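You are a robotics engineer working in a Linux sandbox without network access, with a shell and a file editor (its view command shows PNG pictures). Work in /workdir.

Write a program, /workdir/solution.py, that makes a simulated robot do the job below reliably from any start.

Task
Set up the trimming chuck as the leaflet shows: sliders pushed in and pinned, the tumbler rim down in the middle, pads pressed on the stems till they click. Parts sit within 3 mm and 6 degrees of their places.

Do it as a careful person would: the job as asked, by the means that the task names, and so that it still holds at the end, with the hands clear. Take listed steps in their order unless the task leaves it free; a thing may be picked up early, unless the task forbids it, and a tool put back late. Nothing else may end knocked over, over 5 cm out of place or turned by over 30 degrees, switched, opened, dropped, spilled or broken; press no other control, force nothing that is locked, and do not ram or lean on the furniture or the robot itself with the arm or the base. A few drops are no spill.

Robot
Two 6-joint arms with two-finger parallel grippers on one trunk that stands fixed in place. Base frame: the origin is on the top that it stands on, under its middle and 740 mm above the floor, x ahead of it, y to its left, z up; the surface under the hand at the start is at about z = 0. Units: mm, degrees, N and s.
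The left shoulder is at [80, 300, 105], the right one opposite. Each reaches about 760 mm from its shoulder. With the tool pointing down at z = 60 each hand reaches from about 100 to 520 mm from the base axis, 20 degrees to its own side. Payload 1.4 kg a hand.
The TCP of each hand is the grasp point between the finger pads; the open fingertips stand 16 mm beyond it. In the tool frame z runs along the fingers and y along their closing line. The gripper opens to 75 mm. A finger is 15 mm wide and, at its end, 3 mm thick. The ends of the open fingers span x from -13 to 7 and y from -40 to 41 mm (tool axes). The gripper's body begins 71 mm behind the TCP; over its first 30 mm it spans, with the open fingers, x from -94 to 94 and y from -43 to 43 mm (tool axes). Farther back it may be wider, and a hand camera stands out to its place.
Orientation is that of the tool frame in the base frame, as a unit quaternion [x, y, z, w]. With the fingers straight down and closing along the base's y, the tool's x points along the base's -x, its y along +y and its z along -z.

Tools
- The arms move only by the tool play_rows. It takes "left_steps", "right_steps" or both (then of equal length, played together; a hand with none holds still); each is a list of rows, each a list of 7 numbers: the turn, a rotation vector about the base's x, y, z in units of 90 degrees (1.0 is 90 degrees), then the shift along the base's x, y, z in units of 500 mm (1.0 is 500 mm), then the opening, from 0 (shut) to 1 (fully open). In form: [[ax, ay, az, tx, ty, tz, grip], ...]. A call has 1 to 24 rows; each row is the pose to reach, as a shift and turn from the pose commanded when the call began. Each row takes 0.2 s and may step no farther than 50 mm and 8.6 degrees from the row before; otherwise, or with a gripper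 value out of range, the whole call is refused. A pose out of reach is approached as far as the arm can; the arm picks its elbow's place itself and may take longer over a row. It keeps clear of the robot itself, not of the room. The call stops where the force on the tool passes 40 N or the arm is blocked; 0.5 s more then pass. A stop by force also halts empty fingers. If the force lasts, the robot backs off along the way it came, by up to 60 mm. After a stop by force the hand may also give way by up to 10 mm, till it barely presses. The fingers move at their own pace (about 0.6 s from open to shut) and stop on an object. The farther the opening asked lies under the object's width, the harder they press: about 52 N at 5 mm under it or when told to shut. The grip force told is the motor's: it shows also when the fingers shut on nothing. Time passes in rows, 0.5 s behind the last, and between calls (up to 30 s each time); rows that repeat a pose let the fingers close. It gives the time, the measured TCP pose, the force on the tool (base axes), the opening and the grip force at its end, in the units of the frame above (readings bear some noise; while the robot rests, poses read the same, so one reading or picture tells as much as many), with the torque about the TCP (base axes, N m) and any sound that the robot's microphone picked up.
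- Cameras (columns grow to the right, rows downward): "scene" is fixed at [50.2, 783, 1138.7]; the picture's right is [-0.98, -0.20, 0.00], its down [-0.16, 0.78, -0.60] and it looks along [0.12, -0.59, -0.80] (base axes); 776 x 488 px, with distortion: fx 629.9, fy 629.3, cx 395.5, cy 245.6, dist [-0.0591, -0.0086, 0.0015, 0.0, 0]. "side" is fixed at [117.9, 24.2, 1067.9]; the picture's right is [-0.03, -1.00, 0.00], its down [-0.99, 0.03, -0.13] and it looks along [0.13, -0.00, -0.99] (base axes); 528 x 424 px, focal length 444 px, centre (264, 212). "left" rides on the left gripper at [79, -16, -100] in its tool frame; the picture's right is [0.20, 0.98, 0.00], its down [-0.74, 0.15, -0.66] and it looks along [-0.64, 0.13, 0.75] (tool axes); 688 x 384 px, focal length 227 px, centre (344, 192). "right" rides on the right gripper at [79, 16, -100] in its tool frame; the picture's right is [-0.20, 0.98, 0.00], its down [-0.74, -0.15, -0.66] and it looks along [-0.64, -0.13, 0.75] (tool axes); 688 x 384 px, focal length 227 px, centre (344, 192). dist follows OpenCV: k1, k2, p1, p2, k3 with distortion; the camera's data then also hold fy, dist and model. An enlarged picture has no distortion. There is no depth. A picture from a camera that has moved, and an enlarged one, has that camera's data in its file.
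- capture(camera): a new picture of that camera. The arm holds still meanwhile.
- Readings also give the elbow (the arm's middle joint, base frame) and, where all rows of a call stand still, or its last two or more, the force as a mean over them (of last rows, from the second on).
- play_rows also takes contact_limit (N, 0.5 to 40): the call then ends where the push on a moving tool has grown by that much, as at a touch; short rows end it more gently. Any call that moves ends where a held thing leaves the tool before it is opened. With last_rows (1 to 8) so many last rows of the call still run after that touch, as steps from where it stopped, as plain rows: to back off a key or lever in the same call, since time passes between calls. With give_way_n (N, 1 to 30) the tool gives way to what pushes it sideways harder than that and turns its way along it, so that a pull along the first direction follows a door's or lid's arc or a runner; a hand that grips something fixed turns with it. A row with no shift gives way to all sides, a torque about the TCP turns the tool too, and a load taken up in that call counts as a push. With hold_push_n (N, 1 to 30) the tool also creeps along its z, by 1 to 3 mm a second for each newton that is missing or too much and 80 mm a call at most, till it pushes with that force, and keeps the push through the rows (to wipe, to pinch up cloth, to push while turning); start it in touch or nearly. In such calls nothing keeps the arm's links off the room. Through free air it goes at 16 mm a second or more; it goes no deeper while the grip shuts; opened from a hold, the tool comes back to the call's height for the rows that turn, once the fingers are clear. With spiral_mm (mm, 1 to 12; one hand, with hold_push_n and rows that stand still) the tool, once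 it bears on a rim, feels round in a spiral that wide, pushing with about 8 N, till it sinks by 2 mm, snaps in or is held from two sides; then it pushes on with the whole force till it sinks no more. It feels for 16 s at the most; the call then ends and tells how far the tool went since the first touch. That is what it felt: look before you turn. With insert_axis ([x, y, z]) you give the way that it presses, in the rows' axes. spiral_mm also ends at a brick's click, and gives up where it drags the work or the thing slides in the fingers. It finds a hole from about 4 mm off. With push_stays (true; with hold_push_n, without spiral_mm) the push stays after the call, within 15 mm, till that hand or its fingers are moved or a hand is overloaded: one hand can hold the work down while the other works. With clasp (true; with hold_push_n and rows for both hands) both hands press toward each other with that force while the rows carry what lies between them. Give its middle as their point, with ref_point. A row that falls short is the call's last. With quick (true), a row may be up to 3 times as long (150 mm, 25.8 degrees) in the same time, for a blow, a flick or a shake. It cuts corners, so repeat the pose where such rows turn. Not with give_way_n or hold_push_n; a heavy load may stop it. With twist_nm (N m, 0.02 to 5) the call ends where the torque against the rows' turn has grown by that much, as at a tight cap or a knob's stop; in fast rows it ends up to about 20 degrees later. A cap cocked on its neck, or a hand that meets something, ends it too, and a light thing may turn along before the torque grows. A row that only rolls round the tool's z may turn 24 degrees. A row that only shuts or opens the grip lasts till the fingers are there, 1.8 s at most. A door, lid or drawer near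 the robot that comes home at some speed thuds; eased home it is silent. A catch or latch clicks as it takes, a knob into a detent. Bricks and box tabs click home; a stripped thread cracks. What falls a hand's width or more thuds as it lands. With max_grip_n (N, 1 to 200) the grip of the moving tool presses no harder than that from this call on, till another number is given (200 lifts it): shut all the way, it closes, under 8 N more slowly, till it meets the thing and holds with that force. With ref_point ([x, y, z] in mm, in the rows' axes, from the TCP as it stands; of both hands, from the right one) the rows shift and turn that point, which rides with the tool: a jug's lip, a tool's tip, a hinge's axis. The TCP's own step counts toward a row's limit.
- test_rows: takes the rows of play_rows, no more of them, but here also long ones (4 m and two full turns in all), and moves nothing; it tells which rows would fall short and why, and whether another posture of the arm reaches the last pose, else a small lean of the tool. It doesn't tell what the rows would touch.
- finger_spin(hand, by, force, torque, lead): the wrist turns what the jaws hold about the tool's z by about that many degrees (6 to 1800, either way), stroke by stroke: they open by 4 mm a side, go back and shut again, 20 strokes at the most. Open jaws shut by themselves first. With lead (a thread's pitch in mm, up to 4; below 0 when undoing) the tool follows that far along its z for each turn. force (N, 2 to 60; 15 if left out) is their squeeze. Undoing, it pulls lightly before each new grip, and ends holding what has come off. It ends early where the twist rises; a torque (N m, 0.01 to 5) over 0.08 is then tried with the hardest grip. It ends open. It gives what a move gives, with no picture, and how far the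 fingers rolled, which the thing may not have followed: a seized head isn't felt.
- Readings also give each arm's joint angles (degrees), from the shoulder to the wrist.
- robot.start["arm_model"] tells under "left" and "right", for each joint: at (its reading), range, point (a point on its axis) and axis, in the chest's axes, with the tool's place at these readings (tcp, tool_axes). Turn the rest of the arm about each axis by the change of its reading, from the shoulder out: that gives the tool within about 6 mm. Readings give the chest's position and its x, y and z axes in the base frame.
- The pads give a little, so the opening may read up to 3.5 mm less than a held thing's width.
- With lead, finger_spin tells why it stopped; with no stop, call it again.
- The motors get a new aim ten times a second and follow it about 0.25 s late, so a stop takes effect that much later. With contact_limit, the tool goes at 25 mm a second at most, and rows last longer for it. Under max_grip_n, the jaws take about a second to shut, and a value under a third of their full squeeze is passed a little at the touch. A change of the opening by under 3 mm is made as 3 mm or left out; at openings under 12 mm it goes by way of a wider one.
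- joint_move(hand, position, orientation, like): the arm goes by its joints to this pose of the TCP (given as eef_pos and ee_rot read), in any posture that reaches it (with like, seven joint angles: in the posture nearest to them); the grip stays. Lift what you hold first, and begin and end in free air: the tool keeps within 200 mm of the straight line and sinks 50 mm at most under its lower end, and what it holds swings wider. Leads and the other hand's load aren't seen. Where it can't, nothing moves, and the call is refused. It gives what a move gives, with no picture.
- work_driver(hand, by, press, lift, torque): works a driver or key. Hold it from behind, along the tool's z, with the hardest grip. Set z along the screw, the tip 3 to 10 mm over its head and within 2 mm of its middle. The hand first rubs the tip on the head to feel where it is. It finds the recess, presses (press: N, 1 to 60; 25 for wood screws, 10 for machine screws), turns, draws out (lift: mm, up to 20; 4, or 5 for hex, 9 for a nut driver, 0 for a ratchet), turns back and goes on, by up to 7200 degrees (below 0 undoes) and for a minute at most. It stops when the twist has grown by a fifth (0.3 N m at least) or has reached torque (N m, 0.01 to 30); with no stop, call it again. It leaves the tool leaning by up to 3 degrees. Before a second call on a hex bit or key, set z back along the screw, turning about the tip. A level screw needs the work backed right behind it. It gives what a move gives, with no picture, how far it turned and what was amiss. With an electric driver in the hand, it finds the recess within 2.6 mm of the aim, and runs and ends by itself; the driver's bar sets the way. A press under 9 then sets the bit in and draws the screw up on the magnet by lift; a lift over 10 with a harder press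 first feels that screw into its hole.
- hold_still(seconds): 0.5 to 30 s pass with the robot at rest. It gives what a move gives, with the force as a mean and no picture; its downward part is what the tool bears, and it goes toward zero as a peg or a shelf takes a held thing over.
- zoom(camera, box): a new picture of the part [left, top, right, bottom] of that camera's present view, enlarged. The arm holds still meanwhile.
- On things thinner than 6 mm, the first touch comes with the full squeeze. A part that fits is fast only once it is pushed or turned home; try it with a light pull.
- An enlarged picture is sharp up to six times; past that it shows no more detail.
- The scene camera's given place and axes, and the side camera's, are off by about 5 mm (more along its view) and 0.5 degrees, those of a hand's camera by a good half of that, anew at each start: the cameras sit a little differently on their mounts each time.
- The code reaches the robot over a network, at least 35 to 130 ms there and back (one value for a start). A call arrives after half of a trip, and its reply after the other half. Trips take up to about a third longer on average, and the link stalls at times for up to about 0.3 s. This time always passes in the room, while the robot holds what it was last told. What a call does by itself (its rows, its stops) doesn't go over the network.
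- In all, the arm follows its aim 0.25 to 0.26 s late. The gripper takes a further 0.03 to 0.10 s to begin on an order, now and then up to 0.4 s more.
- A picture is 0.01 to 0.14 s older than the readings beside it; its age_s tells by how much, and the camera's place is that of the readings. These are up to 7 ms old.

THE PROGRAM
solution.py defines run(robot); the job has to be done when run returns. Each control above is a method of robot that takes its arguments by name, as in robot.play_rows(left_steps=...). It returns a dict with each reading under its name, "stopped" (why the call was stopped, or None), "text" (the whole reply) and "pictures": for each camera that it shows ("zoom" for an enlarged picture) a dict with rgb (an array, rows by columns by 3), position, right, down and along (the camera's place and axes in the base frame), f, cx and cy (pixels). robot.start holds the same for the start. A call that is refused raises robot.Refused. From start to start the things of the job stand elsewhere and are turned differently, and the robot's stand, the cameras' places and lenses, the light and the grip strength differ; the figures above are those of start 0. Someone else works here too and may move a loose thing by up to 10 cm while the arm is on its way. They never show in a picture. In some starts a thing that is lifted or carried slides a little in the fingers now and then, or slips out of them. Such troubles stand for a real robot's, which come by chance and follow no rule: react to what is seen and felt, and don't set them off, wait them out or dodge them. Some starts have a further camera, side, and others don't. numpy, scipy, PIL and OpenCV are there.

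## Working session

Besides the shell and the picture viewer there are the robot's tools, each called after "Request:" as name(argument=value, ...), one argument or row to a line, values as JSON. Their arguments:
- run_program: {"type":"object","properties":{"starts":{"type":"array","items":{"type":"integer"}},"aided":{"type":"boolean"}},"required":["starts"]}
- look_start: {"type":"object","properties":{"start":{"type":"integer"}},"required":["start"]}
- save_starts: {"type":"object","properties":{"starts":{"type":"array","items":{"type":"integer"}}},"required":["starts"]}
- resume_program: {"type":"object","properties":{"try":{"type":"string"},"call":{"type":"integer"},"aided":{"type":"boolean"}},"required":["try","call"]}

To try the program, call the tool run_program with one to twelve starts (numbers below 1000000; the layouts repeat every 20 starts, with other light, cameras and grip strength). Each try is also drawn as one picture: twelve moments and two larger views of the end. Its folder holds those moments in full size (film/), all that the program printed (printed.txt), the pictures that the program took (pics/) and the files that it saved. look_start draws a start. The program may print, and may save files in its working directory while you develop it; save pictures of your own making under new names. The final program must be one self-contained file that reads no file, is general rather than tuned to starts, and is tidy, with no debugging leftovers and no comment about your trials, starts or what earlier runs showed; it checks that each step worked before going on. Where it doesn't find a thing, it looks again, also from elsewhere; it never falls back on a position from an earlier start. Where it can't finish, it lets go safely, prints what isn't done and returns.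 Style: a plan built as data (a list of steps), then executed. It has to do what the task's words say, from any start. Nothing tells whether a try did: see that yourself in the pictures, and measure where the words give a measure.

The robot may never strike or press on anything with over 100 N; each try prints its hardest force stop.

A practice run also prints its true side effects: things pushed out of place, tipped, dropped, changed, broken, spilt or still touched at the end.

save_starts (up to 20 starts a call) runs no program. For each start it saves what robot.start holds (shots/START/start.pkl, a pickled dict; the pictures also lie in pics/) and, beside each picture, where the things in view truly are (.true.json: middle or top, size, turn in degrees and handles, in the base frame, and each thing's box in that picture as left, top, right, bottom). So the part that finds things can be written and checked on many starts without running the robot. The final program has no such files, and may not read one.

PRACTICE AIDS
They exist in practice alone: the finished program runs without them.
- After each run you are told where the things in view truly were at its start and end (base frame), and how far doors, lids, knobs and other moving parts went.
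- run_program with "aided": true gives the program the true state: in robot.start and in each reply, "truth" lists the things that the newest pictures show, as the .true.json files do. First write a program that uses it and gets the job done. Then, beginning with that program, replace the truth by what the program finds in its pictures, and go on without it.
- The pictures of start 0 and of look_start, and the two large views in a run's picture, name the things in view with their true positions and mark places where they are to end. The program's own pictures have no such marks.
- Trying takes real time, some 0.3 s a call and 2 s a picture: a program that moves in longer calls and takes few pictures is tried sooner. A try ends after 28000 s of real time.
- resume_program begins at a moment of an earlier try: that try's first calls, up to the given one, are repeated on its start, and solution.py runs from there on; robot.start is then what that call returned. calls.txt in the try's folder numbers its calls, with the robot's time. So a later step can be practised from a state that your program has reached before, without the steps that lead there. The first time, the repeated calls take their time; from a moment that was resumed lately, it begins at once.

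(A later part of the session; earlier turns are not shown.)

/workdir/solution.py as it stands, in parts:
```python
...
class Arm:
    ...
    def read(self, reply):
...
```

View /workdir/v/a.png

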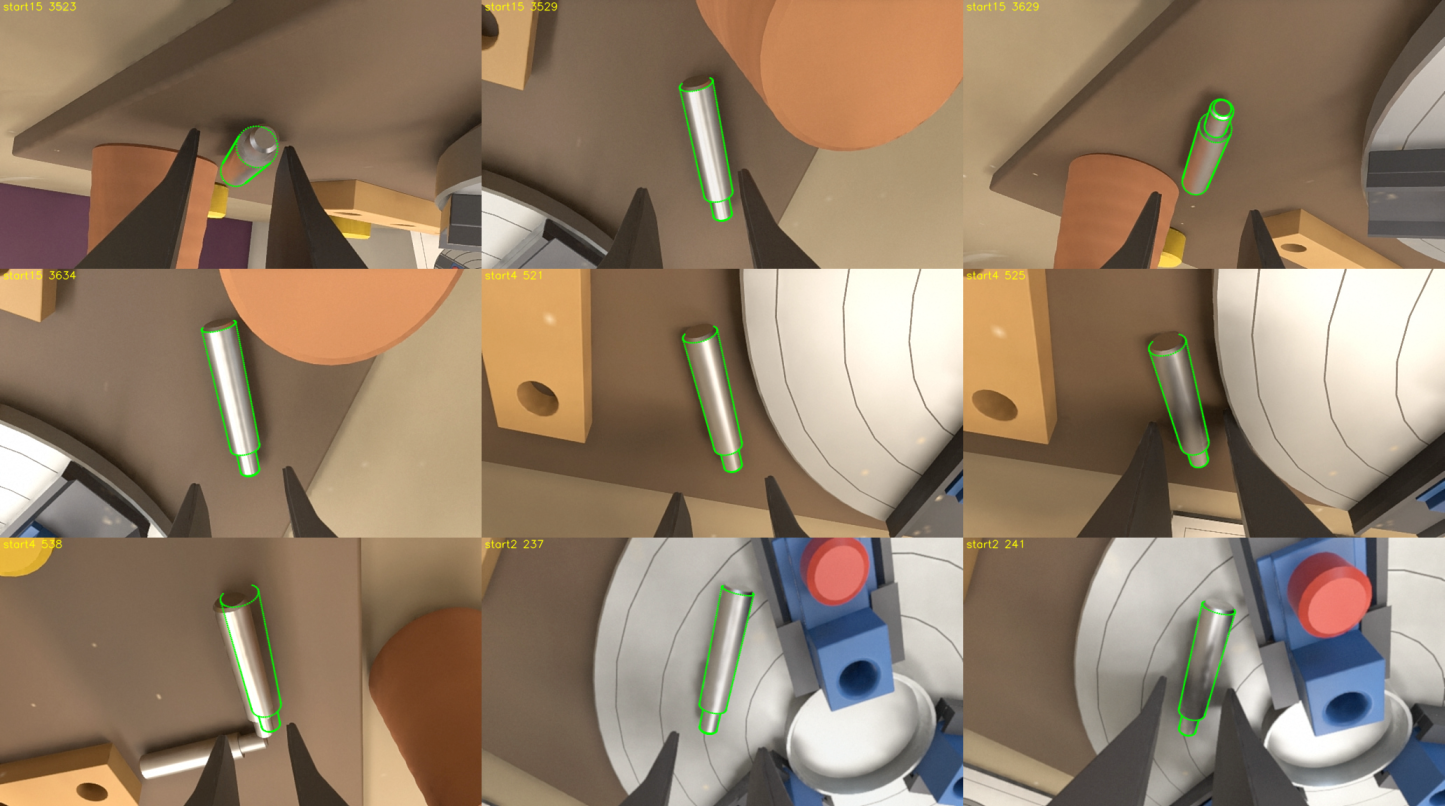

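```bash
cd /workdir; ls; cat build.sh; wc -l src/*.py; diff -rq src src_031
```

```text
build.sh
drop.json
exp
pics
resume.txt
runs
shots
solution.py
src
src_027
src_031
start0
tools
v
#!/bin/bash
# build.sh EXP  -> dev solution with debug lines
cd /workdir; (cat src/a_geo.py; cat exp/dbg_head.py; cat $(ls src/*.py | grep -v a_geo); [ -n "$1" ] && cat exp/$1.py) > solution.py; python -c "import ast;ast.parse(open('solution.py').read())"
   136 src/a_geo.py
   352 src/b_fit.py
   132 src/c_shapes.py
   136 src/c_xparts.py
    86 src/d_cal.py
   231 src/e_find.py
   190 src/f_arm.py
   110 src/g_room.py
   318 src/h_cell.py
   219 src/i_plan.py
   331 src/j_work.py
    68 src/k_main.py
  2309 total
Files src/c_shapes.py and src_031/c_shapes.py differ
Files src/c_xparts.py and src_031/c_xparts.py differ
Files src/e_find.py and src_031/e_find.py differ
Files src/h_cell.py and src_031/h_cell.py differ
Files src/j_work.py and src_031/j_work.py differ
```

```bash
cd /workdir; cat > final.sh <<'E'
#!/bin/bash
# final.sh [SRC] -> solution.py without debug lines
cd /workdir; cat ${1:-src}/*.py | grep -v '#DBG *$' > solution.py; python -c "import ast;ast.parse(open('solution.py').read())"; wc -l solution.py
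E
chmod +x final.sh; ./final.sh src_031; grep -n 'DBG' src/*.py | cut -c1-170; cat src/a_geo.py src/b_fit.py
```

```text
2268 solution.py
src/f_arm.py:153:        print('     approach',carry(self.tool() @ inverse(goal), point) - point,np.degrees(end-start))  #DBG
src/f_arm.py:180:        print('     press %.1f N short %.1f'%(np.linalg.norm(push),self.short_of(goal,push)),self.tool()[:3,3]-goal[:3,3],self.reply[self.side+'_ft_force
src/h_cell.py:104:        LOG.append(dict(what='look',side=arm.side,q=arm.q,views=views,fit=fit,guess=guess,reply=arm.reply,tool=arm.tool(),width=arm.width(),n=self.robot
src/h_cell.py:164:        print('fingers %.2f'%fit.support,(inverse(fit.at)@camera_mount(arm.side))[:3,3]-camera_mount(arm.side)[:3,3])  #DBG
src/h_cell.py:202:                    print('   gone',kind.name,part.middle())  #DBG
src/h_cell.py:232:        print('   id',kind.name,'known' if known else 'new',carry(at,kind.shape.middle).round(),'tilt %.0f merit %.2f views %d'%(angle(at[:3,2],Z),score
src/h_cell.py:257:                print('   stem?',carry(at,STEM.shape.middle).round(),'tilt %.0f merit %.2f'%(angle(at[:3,2],Z),score))  #DBG
src/h_cell.py:275:            print('  search',point,arm and arm.side,len(self.unseen),[k.name for k in self.missing(kinds)])  #DBG
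src/h_cell.py:313:        print('   study',kind.name,part.middle(),'tilt %.0f merit %.2f'%(angle(part.at[:3,2],Z),part.merit),'first %.2f'%score,'' if seat is None else '
src/h_cell.py:314:        LOG[-1]['fitted']=[(kind.name,part.at)]  #DBG
src/j_work.py:103:        print('   closed',arm.opening,arm.reply[arm.side+'_grip_force'],(in_hand@hold.tool)[:3,3])  #DBG
src/j_work.py:127:        ch=inverse(tool)@motion(kind,expected,fit.at)@tool; print('   regard %.2f'%fit.support,fit.count,carry(ch,PINCH)-PINCH,np.degrees(turn_vector(ch
src/j_work.py:128:        LOG[-1]['fitted']=[(kind.name,fit.at)]  #DBG
src/j_work.py:144:                print('   cannot bring',len(goals),len(planner.free(goals)),choice.bound)  #DBG
src/j_work.py:175:            print('     slid',arm.tool()[:3,3]-tool[:3,3])  #DBG
src/j_work.py:201:            print('   held at',(inverse(goal.at)@part.place())[:3,3])  #DBG
src/j_work.py:241:            print(' put',part.kind.name,goal.seat,goal.at[:3,3],'tilt %.0f'%angle(goal.at[:3,2],Z))  #DBG
src/j_work.py:282:        print(' take',grasp.part.kind.name,grasp.part.middle(),grasp.arm.side,'to',grasp.goal.seat,'cost %.1f lean %.0f'%(grasp.cost,angle(grasp.hold.to
src/j_work.py:298:            print('   review',kind.name,part.seat,'%.2f'%fit.support,fit.count,(inverse(home)@fit.at)[:3,3],'%.1f'%offset(kind,home,fit.at)[1])  #DBG
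src/k_main.py:55:            if not isinstance(trouble,Setback): import traceback; print(' ',traceback.format_exc()[-700:])  #DBG
src/k_main.py:58:        if not cell.upset and not cell.wary: checkpoint(cell,str(cell.robot.n))  #DBG
src/k_main.py:63:    cell = restore(robot) or cell  #DBG
import copy
import functools
import itertools
import math

import cv2
import numpy as np
from scipy.spatial import ConvexHull
from scipy.spatial.transform import Rotation

X, Y, Z = np.eye(3)
HERE = np.eye(4)


# ---------------------------------------------------------------- poses

def unit(v):
    v = np.asarray(v, float)
    return v / max(np.linalg.norm(v), 1e-12)


def turn(vector):
    """Rotation matrix of a rotation vector in radians."""
    return cv2.Rodrigues(np.asarray(vector, float))[0]


def about(axis, degrees):
    return turn(unit(axis) * math.radians(degrees))


def turn_vector(matrix):
    return Rotation.from_matrix(matrix[:3, :3]).as_rotvec()


def pose(rotation=None, place=(0, 0, 0)):
    out = np.eye(4)
    if rotation is not None:
        out[:3, :3] = rotation
    out[:3, 3] = place
    return out


def inverse(p):
    return pose(p[:3, :3].T, -p[:3, :3].T @ p[:3, 3])


def carry(p, points):
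    return np.asarray(points, float) @ p[:3, :3].T + p[:3, 3]


def shifted(p, by):
    return pose(p[:3, :3], p[:3, 3] + by)


def apart(a, b):
    """Distance (mm) and angle (degrees) between two poses."""
    cosine = (np.trace(a[:3, :3].T @ b[:3, :3]) - 1) / 2
    return np.linalg.norm(a[:3, 3] - b[:3, 3]), math.degrees(math.acos(np.clip(cosine, -1, 1)))


def between(a, b, share):
    rotation = turn(share * turn_vector(b[:3, :3] @ a[:3, :3].T)) @ a[:3, :3]
    return pose(rotation, a[:3, 3] + share * (b[:3, 3] - a[:3, 3]))


def angle(a, b):
    return math.degrees(math.acos(np.clip(unit(a) @ unit(b), -1, 1)))


def onto(a, b):
    """The least rotation that takes direction a to direction b."""
    axis = np.cross(unit(a), unit(b))
    if np.linalg.norm(axis) < 1e-9:
        axis = np.cross(a, X if abs(unit(a)[0]) < 0.9 else Y)
    return about(axis, angle(a, b))


# ---------------------------------------------------------------- arm kinematics
# Joints in radians: yaw, shoulder, elbow, wrist pitch, wrist swing, roll.

ARM_FOOT = {"left": np.array([60.0, 300.0, 105.0]), "right": np.array([60.0, -300.0, 105.0])}
SHOULDER_OUT, UPPER_ARM, FOREARM, WRIST_DROP = 20.0, 264.0, np.array([245.0, 0.0, 60.0]), 74.0
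WRIST_TO_TCP = np.array([44.0, 0.0, 166.3])
TOOL_DOWN = np.diag([-1.0, 1.0, -1.0])
JOINT_RANGE = {"left": np.radians([[-173, 148], [-88, 118], [-88, 85], [-178, -2], [-88, 88], [-118, 118]]),
               "right": np.radians([[-148, 173], [-88, 118], [-88, 85], [-178, -2], [-88, 88], [-118, 118]])}


def links(side, q):
    """Points on the six joints' axes, these axes, and the tool's pose."""
    r1 = turn(Z * q[0])
    r2 = r1 @ turn(Y * q[1])
    r3 = r2 @ turn(Y * q[2])
    r4 = r3 @ turn(Y * q[3])
    r5 = r4 @ turn(X * q[4])
    tool = r5 @ turn(Z * q[5]) @ TOOL_DOWN
    shoulder = ARM_FOOT[side] + r1[:, 0] * SHOULDER_OUT
    elbow = shoulder + r2[:, 2] * UPPER_ARM
    knuckle = elbow + r3 @ FOREARM
    wrist = knuckle - r4[:, 2] * WRIST_DROP
    points = np.array([ARM_FOOT[side], shoulder, elbow, knuckle, wrist, wrist])
    axes = np.array([Z, r1[:, 1], r1[:, 1], r1[:, 1], r4[:, 0], r5[:, 2]])
    return points, axes, pose(tool, wrist + tool @ WRIST_TO_TCP)


def tool_at(side, q):
    return links(side, q)[2]


def joints_for(side, p):
    """The elbow-up joint angles of a tool pose, or of each in a list; not a number beyond the arm's length."""
    wx, wy, wz = (p[..., :3, 3] - p[..., :3, :3] @ WRIST_TO_TCP - ARM_FOOT[side]).T
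    yaw = np.arctan2(wy, wx)
    x, y, z = (p[..., :3, :3] @ TOOL_DOWN).T.swapaxes(0, 1)
    ahead, across = x * np.cos(yaw) + y * np.sin(yaw), y * np.cos(yaw) - x * np.sin(yaw)
    swing = np.arcsin(np.clip(-across[2], -1, 1))
    pitch, roll = np.arctan2(ahead[2], z[2]), np.arctan2(across[0], across[1])
    out = np.hypot(wx, wy) - SHOULDER_OUT + WRIST_DROP * np.sin(pitch)
    up = wz + WRIST_DROP * np.cos(pitch)
    span, fore = np.hypot(out, up), math.hypot(FOREARM[0], FOREARM[2])
    span = np.where((span > 40) & (span < UPPER_ARM + fore), span, np.nan)
    shoulder = np.arctan2(out, up) - np.arccos((span ** 2 + UPPER_ARM ** 2 - fore ** 2) / (2 * span * UPPER_ARM))
    fore_lean = np.arctan2(out - UPPER_ARM * np.sin(shoulder), up - UPPER_ARM * np.cos(shoulder))
    elbow = fore_lean - math.atan2(FOREARM[0], FOREARM[2]) - shoulder
    return np.array([yaw, shoulder, elbow, pitch - shoulder - elbow, swing, roll]).T


def slack(side, q):
    """Degrees by which the joint nearest to its end stays inside its range."""
    low, high = JOINT_RANGE[side].T
    return np.fmax(np.degrees(np.minimum(q - low, high - q).min(-1)), -99)


def hand_pose(place, heading, lean=0.0):
    """A tool pose with the camera behind the heading and the fingers leaning ahead by lean."""
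    return pose(about(Z, heading) @ about(Y, -lean) @ TOOL_DOWN, place)


# ---------------------------------------------------------------- shapes

class Block:
    """A convex solid, given by its corners."""

    def __init__(self, corners):
        self.corners = np.asarray(corners, float)
        planes = ConvexHull(self.corners).equations
        self.planes = planes[np.unique(planes.round(5), axis=0, return_index=True)[1]]
        self.middle = (self.corners.min(0) + self.corners.max(0)) / 2
        self.radius = np.linalg.norm(self.corners - self.middle, axis=1).max()

    def gap(self, points):
        """A lower bound of each point's distance; below zero inside."""
        return (points @ self.planes[:, :3].T + self.planes[:, 3]).max(-1)

    def hides(self, points, eye, grown=0.0):
        """Which points the block covers, seen from the eye."""
        rays = eye - points
        share = np.clip(((self.middle - points) * rays).sum(1) / (rays * rays).sum(1), 0, 1)
        near = np.linalg.norm(points + rays * share[:, None] - self.middle, axis=1) < self.radius + 2 * abs(grown)
        out = np.zeros(len(points), bool)
        if near.any():
            height = points[near] @ self.planes[:, :3].T + self.planes[:, 3] - grown
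            rate = rays[near] @ self.planes[:, :3].T
            cross = -height / np.where(np.abs(rate) < 1e-9, 1e-9, rate)
            enter = np.where(rate <= -1e-9, cross, 0).max(1)
            leave = np.where(rate > -1e-9, cross, 1).min(1)
            out[near] = np.maximum(enter, 0) < np.minimum(leave, 1)
        return out


def box(x, y, z):
    return np.array(list(itertools.product(x, y, z)), float)


def circle(radius, z, count=24, phase=0.0):
    a = np.radians(phase) + np.arange(count) * 2 * np.pi / count
    return np.c_[radius * np.cos(a), radius * np.sin(a), np.full(count, float(z))]


def loop(corners):
    return list(zip(corners, np.roll(corners, -1, 0)))


def box_edges(corners):
    return [(corners[i], corners[i | bit]) for i in range(8) for bit in (1, 2, 4) if not i & bit]


def skin(corners, spacing):
    """Points all over the convex solid with these corners."""
    points = []
    for face in corners[ConvexHull(corners).simplices]:
        count = int(np.linalg.norm(face - np.roll(face, 1, 0), axis=1).max() / spacing) + 1
        points += [np.array([i, j, count - i - j]) @ face / count for i in range(count + 1) for j in range(count + 1 - i)]
    points = np.vstack([corners, points])
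    first = np.unique(np.floor(points / spacing), axis=0, return_index=True)[1]
    return points[np.union1d(first, np.arange(len(corners)))]


class Shape:
    """Convex blocks with the edges, drawn lines and round walls that a camera sees of them."""

    def __init__(self, blocks, edges=(), lines=(), walls=(), spacing=1.5):
        self.blocks = [Block(corners) for corners in blocks]
        self.walls = walls
        self.spacing = spacing
        points, tangents, drawn = [np.zeros((0, 3))], [np.zeros((0, 3))], []
        for is_line, group in enumerate((edges, lines)):
            for a, b in group:
                a, b = np.asarray(a, float), np.asarray(b, float)
                count = max(1, int(np.linalg.norm(b - a) / spacing))
                points.append(a + np.outer((np.arange(count) + 0.5) / count, b - a))
                tangents.append(np.tile(unit(b - a), (count, 1)))
                drawn += [is_line] * count
        self.points, self.tangents = np.vstack(points), np.vstack(tangents)
        self.drawn = np.array(drawn, bool)
        self.corners = np.vstack([block.corners for block in self.blocks])
        self.ends = np.cumsum([len(block.corners) for block in self.blocks])
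        self.middle = (self.corners.min(0) + self.corners.max(0)) / 2
        self.radius = np.linalg.norm(self.corners - self.middle, axis=1).max()

    def gap(self, points):
        return np.min([block.gap(points) for block in self.blocks], 0)

    def hides(self, points, eye, grown=0.0):
        out = np.zeros(len(points), bool)
        for block in self.blocks:
            out |= block.hides(points, eye, grown)
        return out

    def outline(self, eye):
        """Points on all edges and on the limbs of the round walls, their tangents, and which are drawn lines."""
        points, tangents = [self.points], [self.tangents]
        out, bearing = max(math.hypot(eye[0], eye[1]), 1e-6), math.atan2(eye[1], eye[0])
        for r0, z0, r1, z1 in self.walls:
            cosine = (r0 + (r1 - r0) * (eye[2] - z0) / (z1 - z0)) / out
            if abs(cosine) < 0.98:
                count = max(2, int(abs(z1 - z0) / self.spacing * 1.5))
                for a in (bearing - math.acos(cosine), bearing + math.acos(cosine)):
                    low = np.array([r0 * math.cos(a), r0 * math.sin(a), z0])
                    high = np.array([r1 * math.cos(a), r1 * math.sin(a), z1])
                    points.append(low + np.outer((np.arange(count) + 0.5) / count, high - low))
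                    tangents.append(np.tile(unit(high - low), (count, 1)))
        points = np.vstack(points)
        return points, np.vstack(tangents), np.r_[self.drawn, np.zeros(len(points) - len(self.drawn), bool)]


def turned_shape(sections, rims, spacing=1.0):
    """A body of revolution: each section is a convex profile of (radius, z), each rim a visible circle."""
    blocks = [np.vstack([circle(r, z) for r, z in section]) for section in sections]
    edges = [edge for r, z in rims for edge in loop(circle(r, z, 48))]
    walls = [(*a, *b) for section in sections for a, b in zip(section, section[1:]) if b[1] - a[1] > 3]
    return Shape(blocks, edges, walls=walls, spacing=spacing)


# ---------------------------------------------------------------- pictures

class View:
    """A picture without distortion, its camera's pose, and the placed shapes that may stand in front."""

    def __init__(self, picture):
        self.f, self.cx, self.cy = picture["f"], picture["cx"] - 0.5, picture["cy"] - 0.5
        self.rgb = np.ascontiguousarray(picture["rgb"])
        if picture.get("dist") is not None:
            lens = np.array([[self.f, 0, self.cx], [0, picture.get("fy", self.f), self.cy], [0, 0, 1]])
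            plain = np.array([[self.f, 0, self.cx], [0, self.f, self.cy], [0, 0, 1]])
            self.rgb = cv2.undistort(self.rgb, lens, np.asarray(picture["dist"], float), None, plain)
        u, _, vt = np.linalg.svd(np.array([picture["right"], picture["down"], picture["along"]]).T)
        self.camera = pose(u @ vt, picture["position"])
        self.height, self.width = self.rgb.shape[:2]
        self.screens, self.hand = [], None
        self.cast = np.zeros(2)
        self.layers = {}

    def behind(self, *screens):
        """The same picture with other things in front."""
        view = copy.copy(self)
        view.screens = list(screens)
        return view

    def around(self, point, radius, size):
        """A small square view, as if the camera were turned to a point and showed so many mm round it."""
        small = copy.copy(self)
        sight = point - self.camera[:3, 3]
        small.camera = pose(onto(self.camera[:3, 2], sight) @ self.camera[:3, :3], self.camera[:3, 3])
        small.f, small.cx, small.cy = size / 2 * np.linalg.norm(sight) / radius, (size - 1) / 2, (size - 1) / 2
        small.width, small.height, small.layers = size, size, {}
        pixels = self.project(small.camera[:3, 3] + small.rays(small.pixels()))
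        small.rgb, small.valid = sample(self.smooth() if self.f > 1.5 * small.f else self.rgb, pixels), self.inside(pixels, 0)
        return small

    def pixels(self):
        return np.dstack(np.meshgrid(np.arange(self.width), np.arange(self.height)))

    def smooth(self):
        if "smooth" not in self.layers:
            self.layers["smooth"] = cv2.GaussianBlur(self.rgb.astype(np.float32), (0, 0), 0.7)
        return self.layers["smooth"]

    def project(self, points):
        local = carry(inverse(self.camera), points)
        depth = np.maximum(local[..., 2:], 1e-3)
        return local[..., :2] / depth * self.f + (self.cx, self.cy)

    def rays(self, pixels):
        flat = (np.asarray(pixels, float) - (self.cx, self.cy)) / self.f
        return np.concatenate([flat, np.ones_like(flat[..., :1])], -1) @ self.camera[:3, :3].T

    def at_height(self, pixels, z):
        rays = self.rays(pixels)
        return self.camera[:3, 3] + rays * ((z - self.camera[2, 3]) / np.minimum(rays[..., 2:], -1e-3))

    def inside(self, pixels, border=2):
        return ((pixels >= border) & (pixels < (self.width - 1 - border, self.height - 1 - border))).all(-1)

    def shows(self, points, border=2):
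        """Which points lie in the picture with nothing known in front of them."""
        seen = self.inside(self.project(points), border)
        for shape, at, grown in self.screens:
            back = inverse(at)
            seen[seen] = ~shape.hides(carry(back, points[seen]), carry(back, self.camera[:3, 3]), grown)
        return seen

    def silhouette(self, shape, at):
        mask = np.zeros((self.height, self.width), np.uint8)
        pixels = (np.clip(self.project(carry(at, shape.corners)), -4000, 4000) * 4).astype(np.int32)
        for corners in np.split(pixels, shape.ends[:-1]):
            cv2.fillConvexPoly(mask, cv2.convexHull(corners), 1, shift=2)
        return mask


def sample(image, pixels):
    flat = np.ascontiguousarray(pixels.reshape(len(pixels), -1, 2), np.float32)
    values = cv2.remap(image, flat, None, cv2.INTER_LINEAR, borderMode=cv2.BORDER_REPLICATE)
    return values.reshape(pixels.shape[:-1] + image.shape[2:])


# ---------------------------------------------------------------- fitting shapes to edges

def seen_outline(shape, at, view):
    """The part of a shape's outline that a view shows, in the shape's own frame."""
    eye = carry(inverse(at), view.camera[:3, 3])
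    points, tangents, drawn = shape.outline(eye)
    seen = view.shows(carry(at, points), 4)
    seen[seen] = ~shape.hides(points[seen], eye, -0.12)
    return points[seen], tangents[seen], drawn[seen]


def find_edges(view, points, tangents, drawn, reach):
    """Looks across each model edge for edges in the picture: gives pixel, normal, and the best offsets and strengths."""
    pixels = view.project(points)
    along = view.project(points + 0.1 * tangents) - pixels
    along /= np.maximum(np.linalg.norm(along, axis=1, keepdims=True), 1e-9)
    normals = np.c_[-along[:, 1], along[:, 0]]
    steps = np.arange(-int(reach) - 3, int(reach) + 4)
    grid = (pixels[:, None, None] + normals[:, None, None] * steps[None, :, None, None]
            + along[:, None, None] * np.array([-2.0, -1, 0, 1, 2])[None, None, :, None])
    profile = sample(view.smooth(), grid).mean(2)
    light = 60 + profile.mean((1, 2))[:, None]
    step = np.linalg.norm(profile[:, 3:-1] - profile[:, 1:-3], axis=2)
    grey = profile.mean(2)
    line = np.maximum(grey[:, 4:] + grey[:, :-4] - 2 * grey[:, 2:-2], 0)
    response = np.where(drawn[:, None], line, step) * 120 / light
    before, middle, after = response[:, :-2], response[:, 1:-1], response[:, 2:]
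    peaks = np.where((middle >= before) & (middle > after), middle, 0)
    offsets = steps[3:-3] + 0.5 * (before - after) / np.minimum(before + after - 2 * middle, -1e-6)
    best = np.argsort(-peaks, axis=1)[:, :3]
    return pixels, normals, np.take_along_axis(offsets, best, 1), np.take_along_axis(peaks, best, 1)


def moved(at, step, pivot):
    """A pose after a turn step[:3] about the pivot and a shift step[3:]."""
    rotation = turn(step[:3])
    return pose(rotation @ at[:3, :3], pivot + rotation @ (at[:3, 3] - pivot) + step[3:])


def belief(degrees, mm, axes=None):
    """Information matrix of a pose whose turns and shifts along the given axes are known so well."""
    spread = np.r_[np.radians(np.broadcast_to(degrees, 3)), np.broadcast_to(mm, 3)]
    frame = np.kron(np.eye(2), np.eye(3) if axes is None else axes)
    return frame @ np.diag(spread ** -2.0) @ frame.T


class Fit:
    """A fitted pose, the share of its outline that the pictures confirm, and how well they fix it."""

    def __init__(self, at, support=0.0, count=0, information=None):
        self.at, self.support, self.count, self.information = at, support, count, information


def edge_terms(view, points, normals, pivot):
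    """Change of each point's pixel along its normal for a turn about the pivot and a shift."""
    local = carry(inverse(view.camera), points)
    pull = np.c_[normals, -(normals * local[:, :2]).sum(1) / local[:, 2]] * (view.f / local[:, 2:])
    pull = pull @ view.camera[:3, :3].T
    return np.c_[np.cross(points - pivot, pull), pull]


def fit_edges(shape, at, views, prior, reaches, pivot=None, expected=None):
    """Moves a shape till its outline lies on the pictures' edges; reaches are the search widths in pixels."""
    expected = at if expected is None else expected
    anchor = carry(inverse(at), carry(at, shape.middle) if pivot is None else pivot)
    result = Fit(at)
    for reach in reaches:
        found = []
        for view in views:
            points, tangents, drawn = seen_outline(shape, at, view)
            if len(points) >= 5:
                found.append((view, points, *find_edges(view, carry(at, points), tangents @ at[:3, :3].T, drawn, reach)))
        if not found:
            return Fit(at)
        for width in reach * np.array([0.8, 0.6, 0.45, 0.35, 0.35]):
            centre = carry(at, anchor)
            information, pull, confirmed = np.zeros((6, 6)), np.zeros(6), []
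            for view, points, pixels, normals, offsets, strengths in found:
                placed = carry(at, points)
                misses = offsets - ((view.project(placed) - pixels) * normals).sum(1)[:, None]
                trust = strengths ** 2 / (strengths ** 2 + 100) / (1 + (misses / width) ** 2) ** 2
                pick = trust.argmax(1)[:, None]
                miss, weight, strength = (np.take_along_axis(a, pick, 1)[:, 0] for a in (misses, trust, strengths))
                terms = edge_terms(view, placed, normals, centre)
                weight = weight / (1.0 + width ** 2)
                information += (terms * weight[:, None]).T @ terms
                pull += terms.T @ (weight * miss)
                confirmed.append((np.abs(miss) < max(1.0, view.f / 700)) & (strength > 5))
            drift = np.r_[turn_vector(at[:3, :3] @ expected[:3, :3].T), centre - carry(expected, anchor)]
            at = moved(at, np.linalg.solve(information + prior, pull - prior @ drift), centre)
        confirmed = np.concatenate(confirmed)
        result = Fit(at, confirmed.mean(), int(confirmed.sum()), information)
    return result


# ---------------------------------------------------------------- searching pictures

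def in_batches(score, poses, points):
    """Scores for many poses of a set of points."""
    poses = np.asarray(poses)
    return np.concatenate([score(points @ batch[:, :3, :3].transpose(0, 2, 1) + batch[:, None, :3, 3])
                           for batch in np.array_split(poses, len(poses) // 500 + 1)])


def shade_match(view, shaded, poses):
    """How well light and dark in the picture go with those of shaded points at each of the poses."""
    points, shades = shaded
    if "shades" not in view.layers:
        grey = np.log(cv2.GaussianBlur(view.rgb.mean(2, dtype=np.float32), (0, 0), 2) + 20)
        free = 1 - np.max([view.silhouette(shape, at) for shape, at, _ in view.screens], 0)
        view.layers["shades"] = np.dstack([grey, np.pad(free[2:-2, 2:-2], 2)]).astype(np.float32)

    def score(placed):
        grey, free = np.moveaxis(sample(view.layers["shades"], view.project(placed)), -1, 0)
        count = free.sum(1, keepdims=True) + 1e-3
        a, b = (free * (v - (v * free).sum(1, keepdims=True) / count) for v in (grey, shades))
        return (a * b).sum(1) / np.sqrt(((a * a).sum(1) + 0.02 * count[:, 0]) * (b * b).sum(1) + 1) * free.mean(1) ** 0.5

    return in_batches(score, poses, points)


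def edge_match(view, shape, poses):
    """How strong the picture's edges are along a shape's edges at each of some poses that differ little."""
    grey = cv2.GaussianBlur(np.log(view.rgb.mean(2, dtype=np.float32) + 20), (0, 0), 2)
    slopes = np.dstack(np.gradient(grey)[::-1])
    points, tangents = shape.points[::3], shape.tangents[::3]
    along = view.project(carry(poses[0], points + 0.1 * tangents)) - view.project(carry(poses[0], points))
    normals = np.c_[-along[:, 1], along[:, 0]] / np.linalg.norm(along, axis=1, keepdims=True)

    def score(placed):
        pixels = view.project(placed)
        strength = abs((sample(slopes, pixels) * normals).sum(-1)) * view.inside(pixels)
        return (strength / (strength + 0.02)).mean(1)

    return in_batches(score, poses, points)


def climb(score, at, pivot, degrees, mm):
    """The best-scoring pose near a first guess, by drawing poses in ever narrower clouds."""
    chance = np.random.default_rng(0)
    spread = np.r_[np.radians(np.broadcast_to(degrees, 3)), np.broadcast_to(mm, 3)]
    mean, cloud = np.zeros(6), np.eye(6)
    for _ in range(8):
        steps = chance.multivariate_normal(mean, cloud, 200)
        scores = score([moved(at, step * spread, pivot) for step in steps]) - 0.002 * (steps ** 2).sum(1)
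        best = steps[np.argsort(-scores)[:20]]
        mean, cloud = best.mean(0), 1.4 * np.cov(best.T) + 0.002 * np.eye(6)
    return moved(at, mean * spread, pivot)


def flat_poses(xs, ys, yaws):
    return [pose(rotation, (x, y, 0)) for rotation in (about(Z, yaw) for yaw in yaws) for x in xs for y in ys]
```

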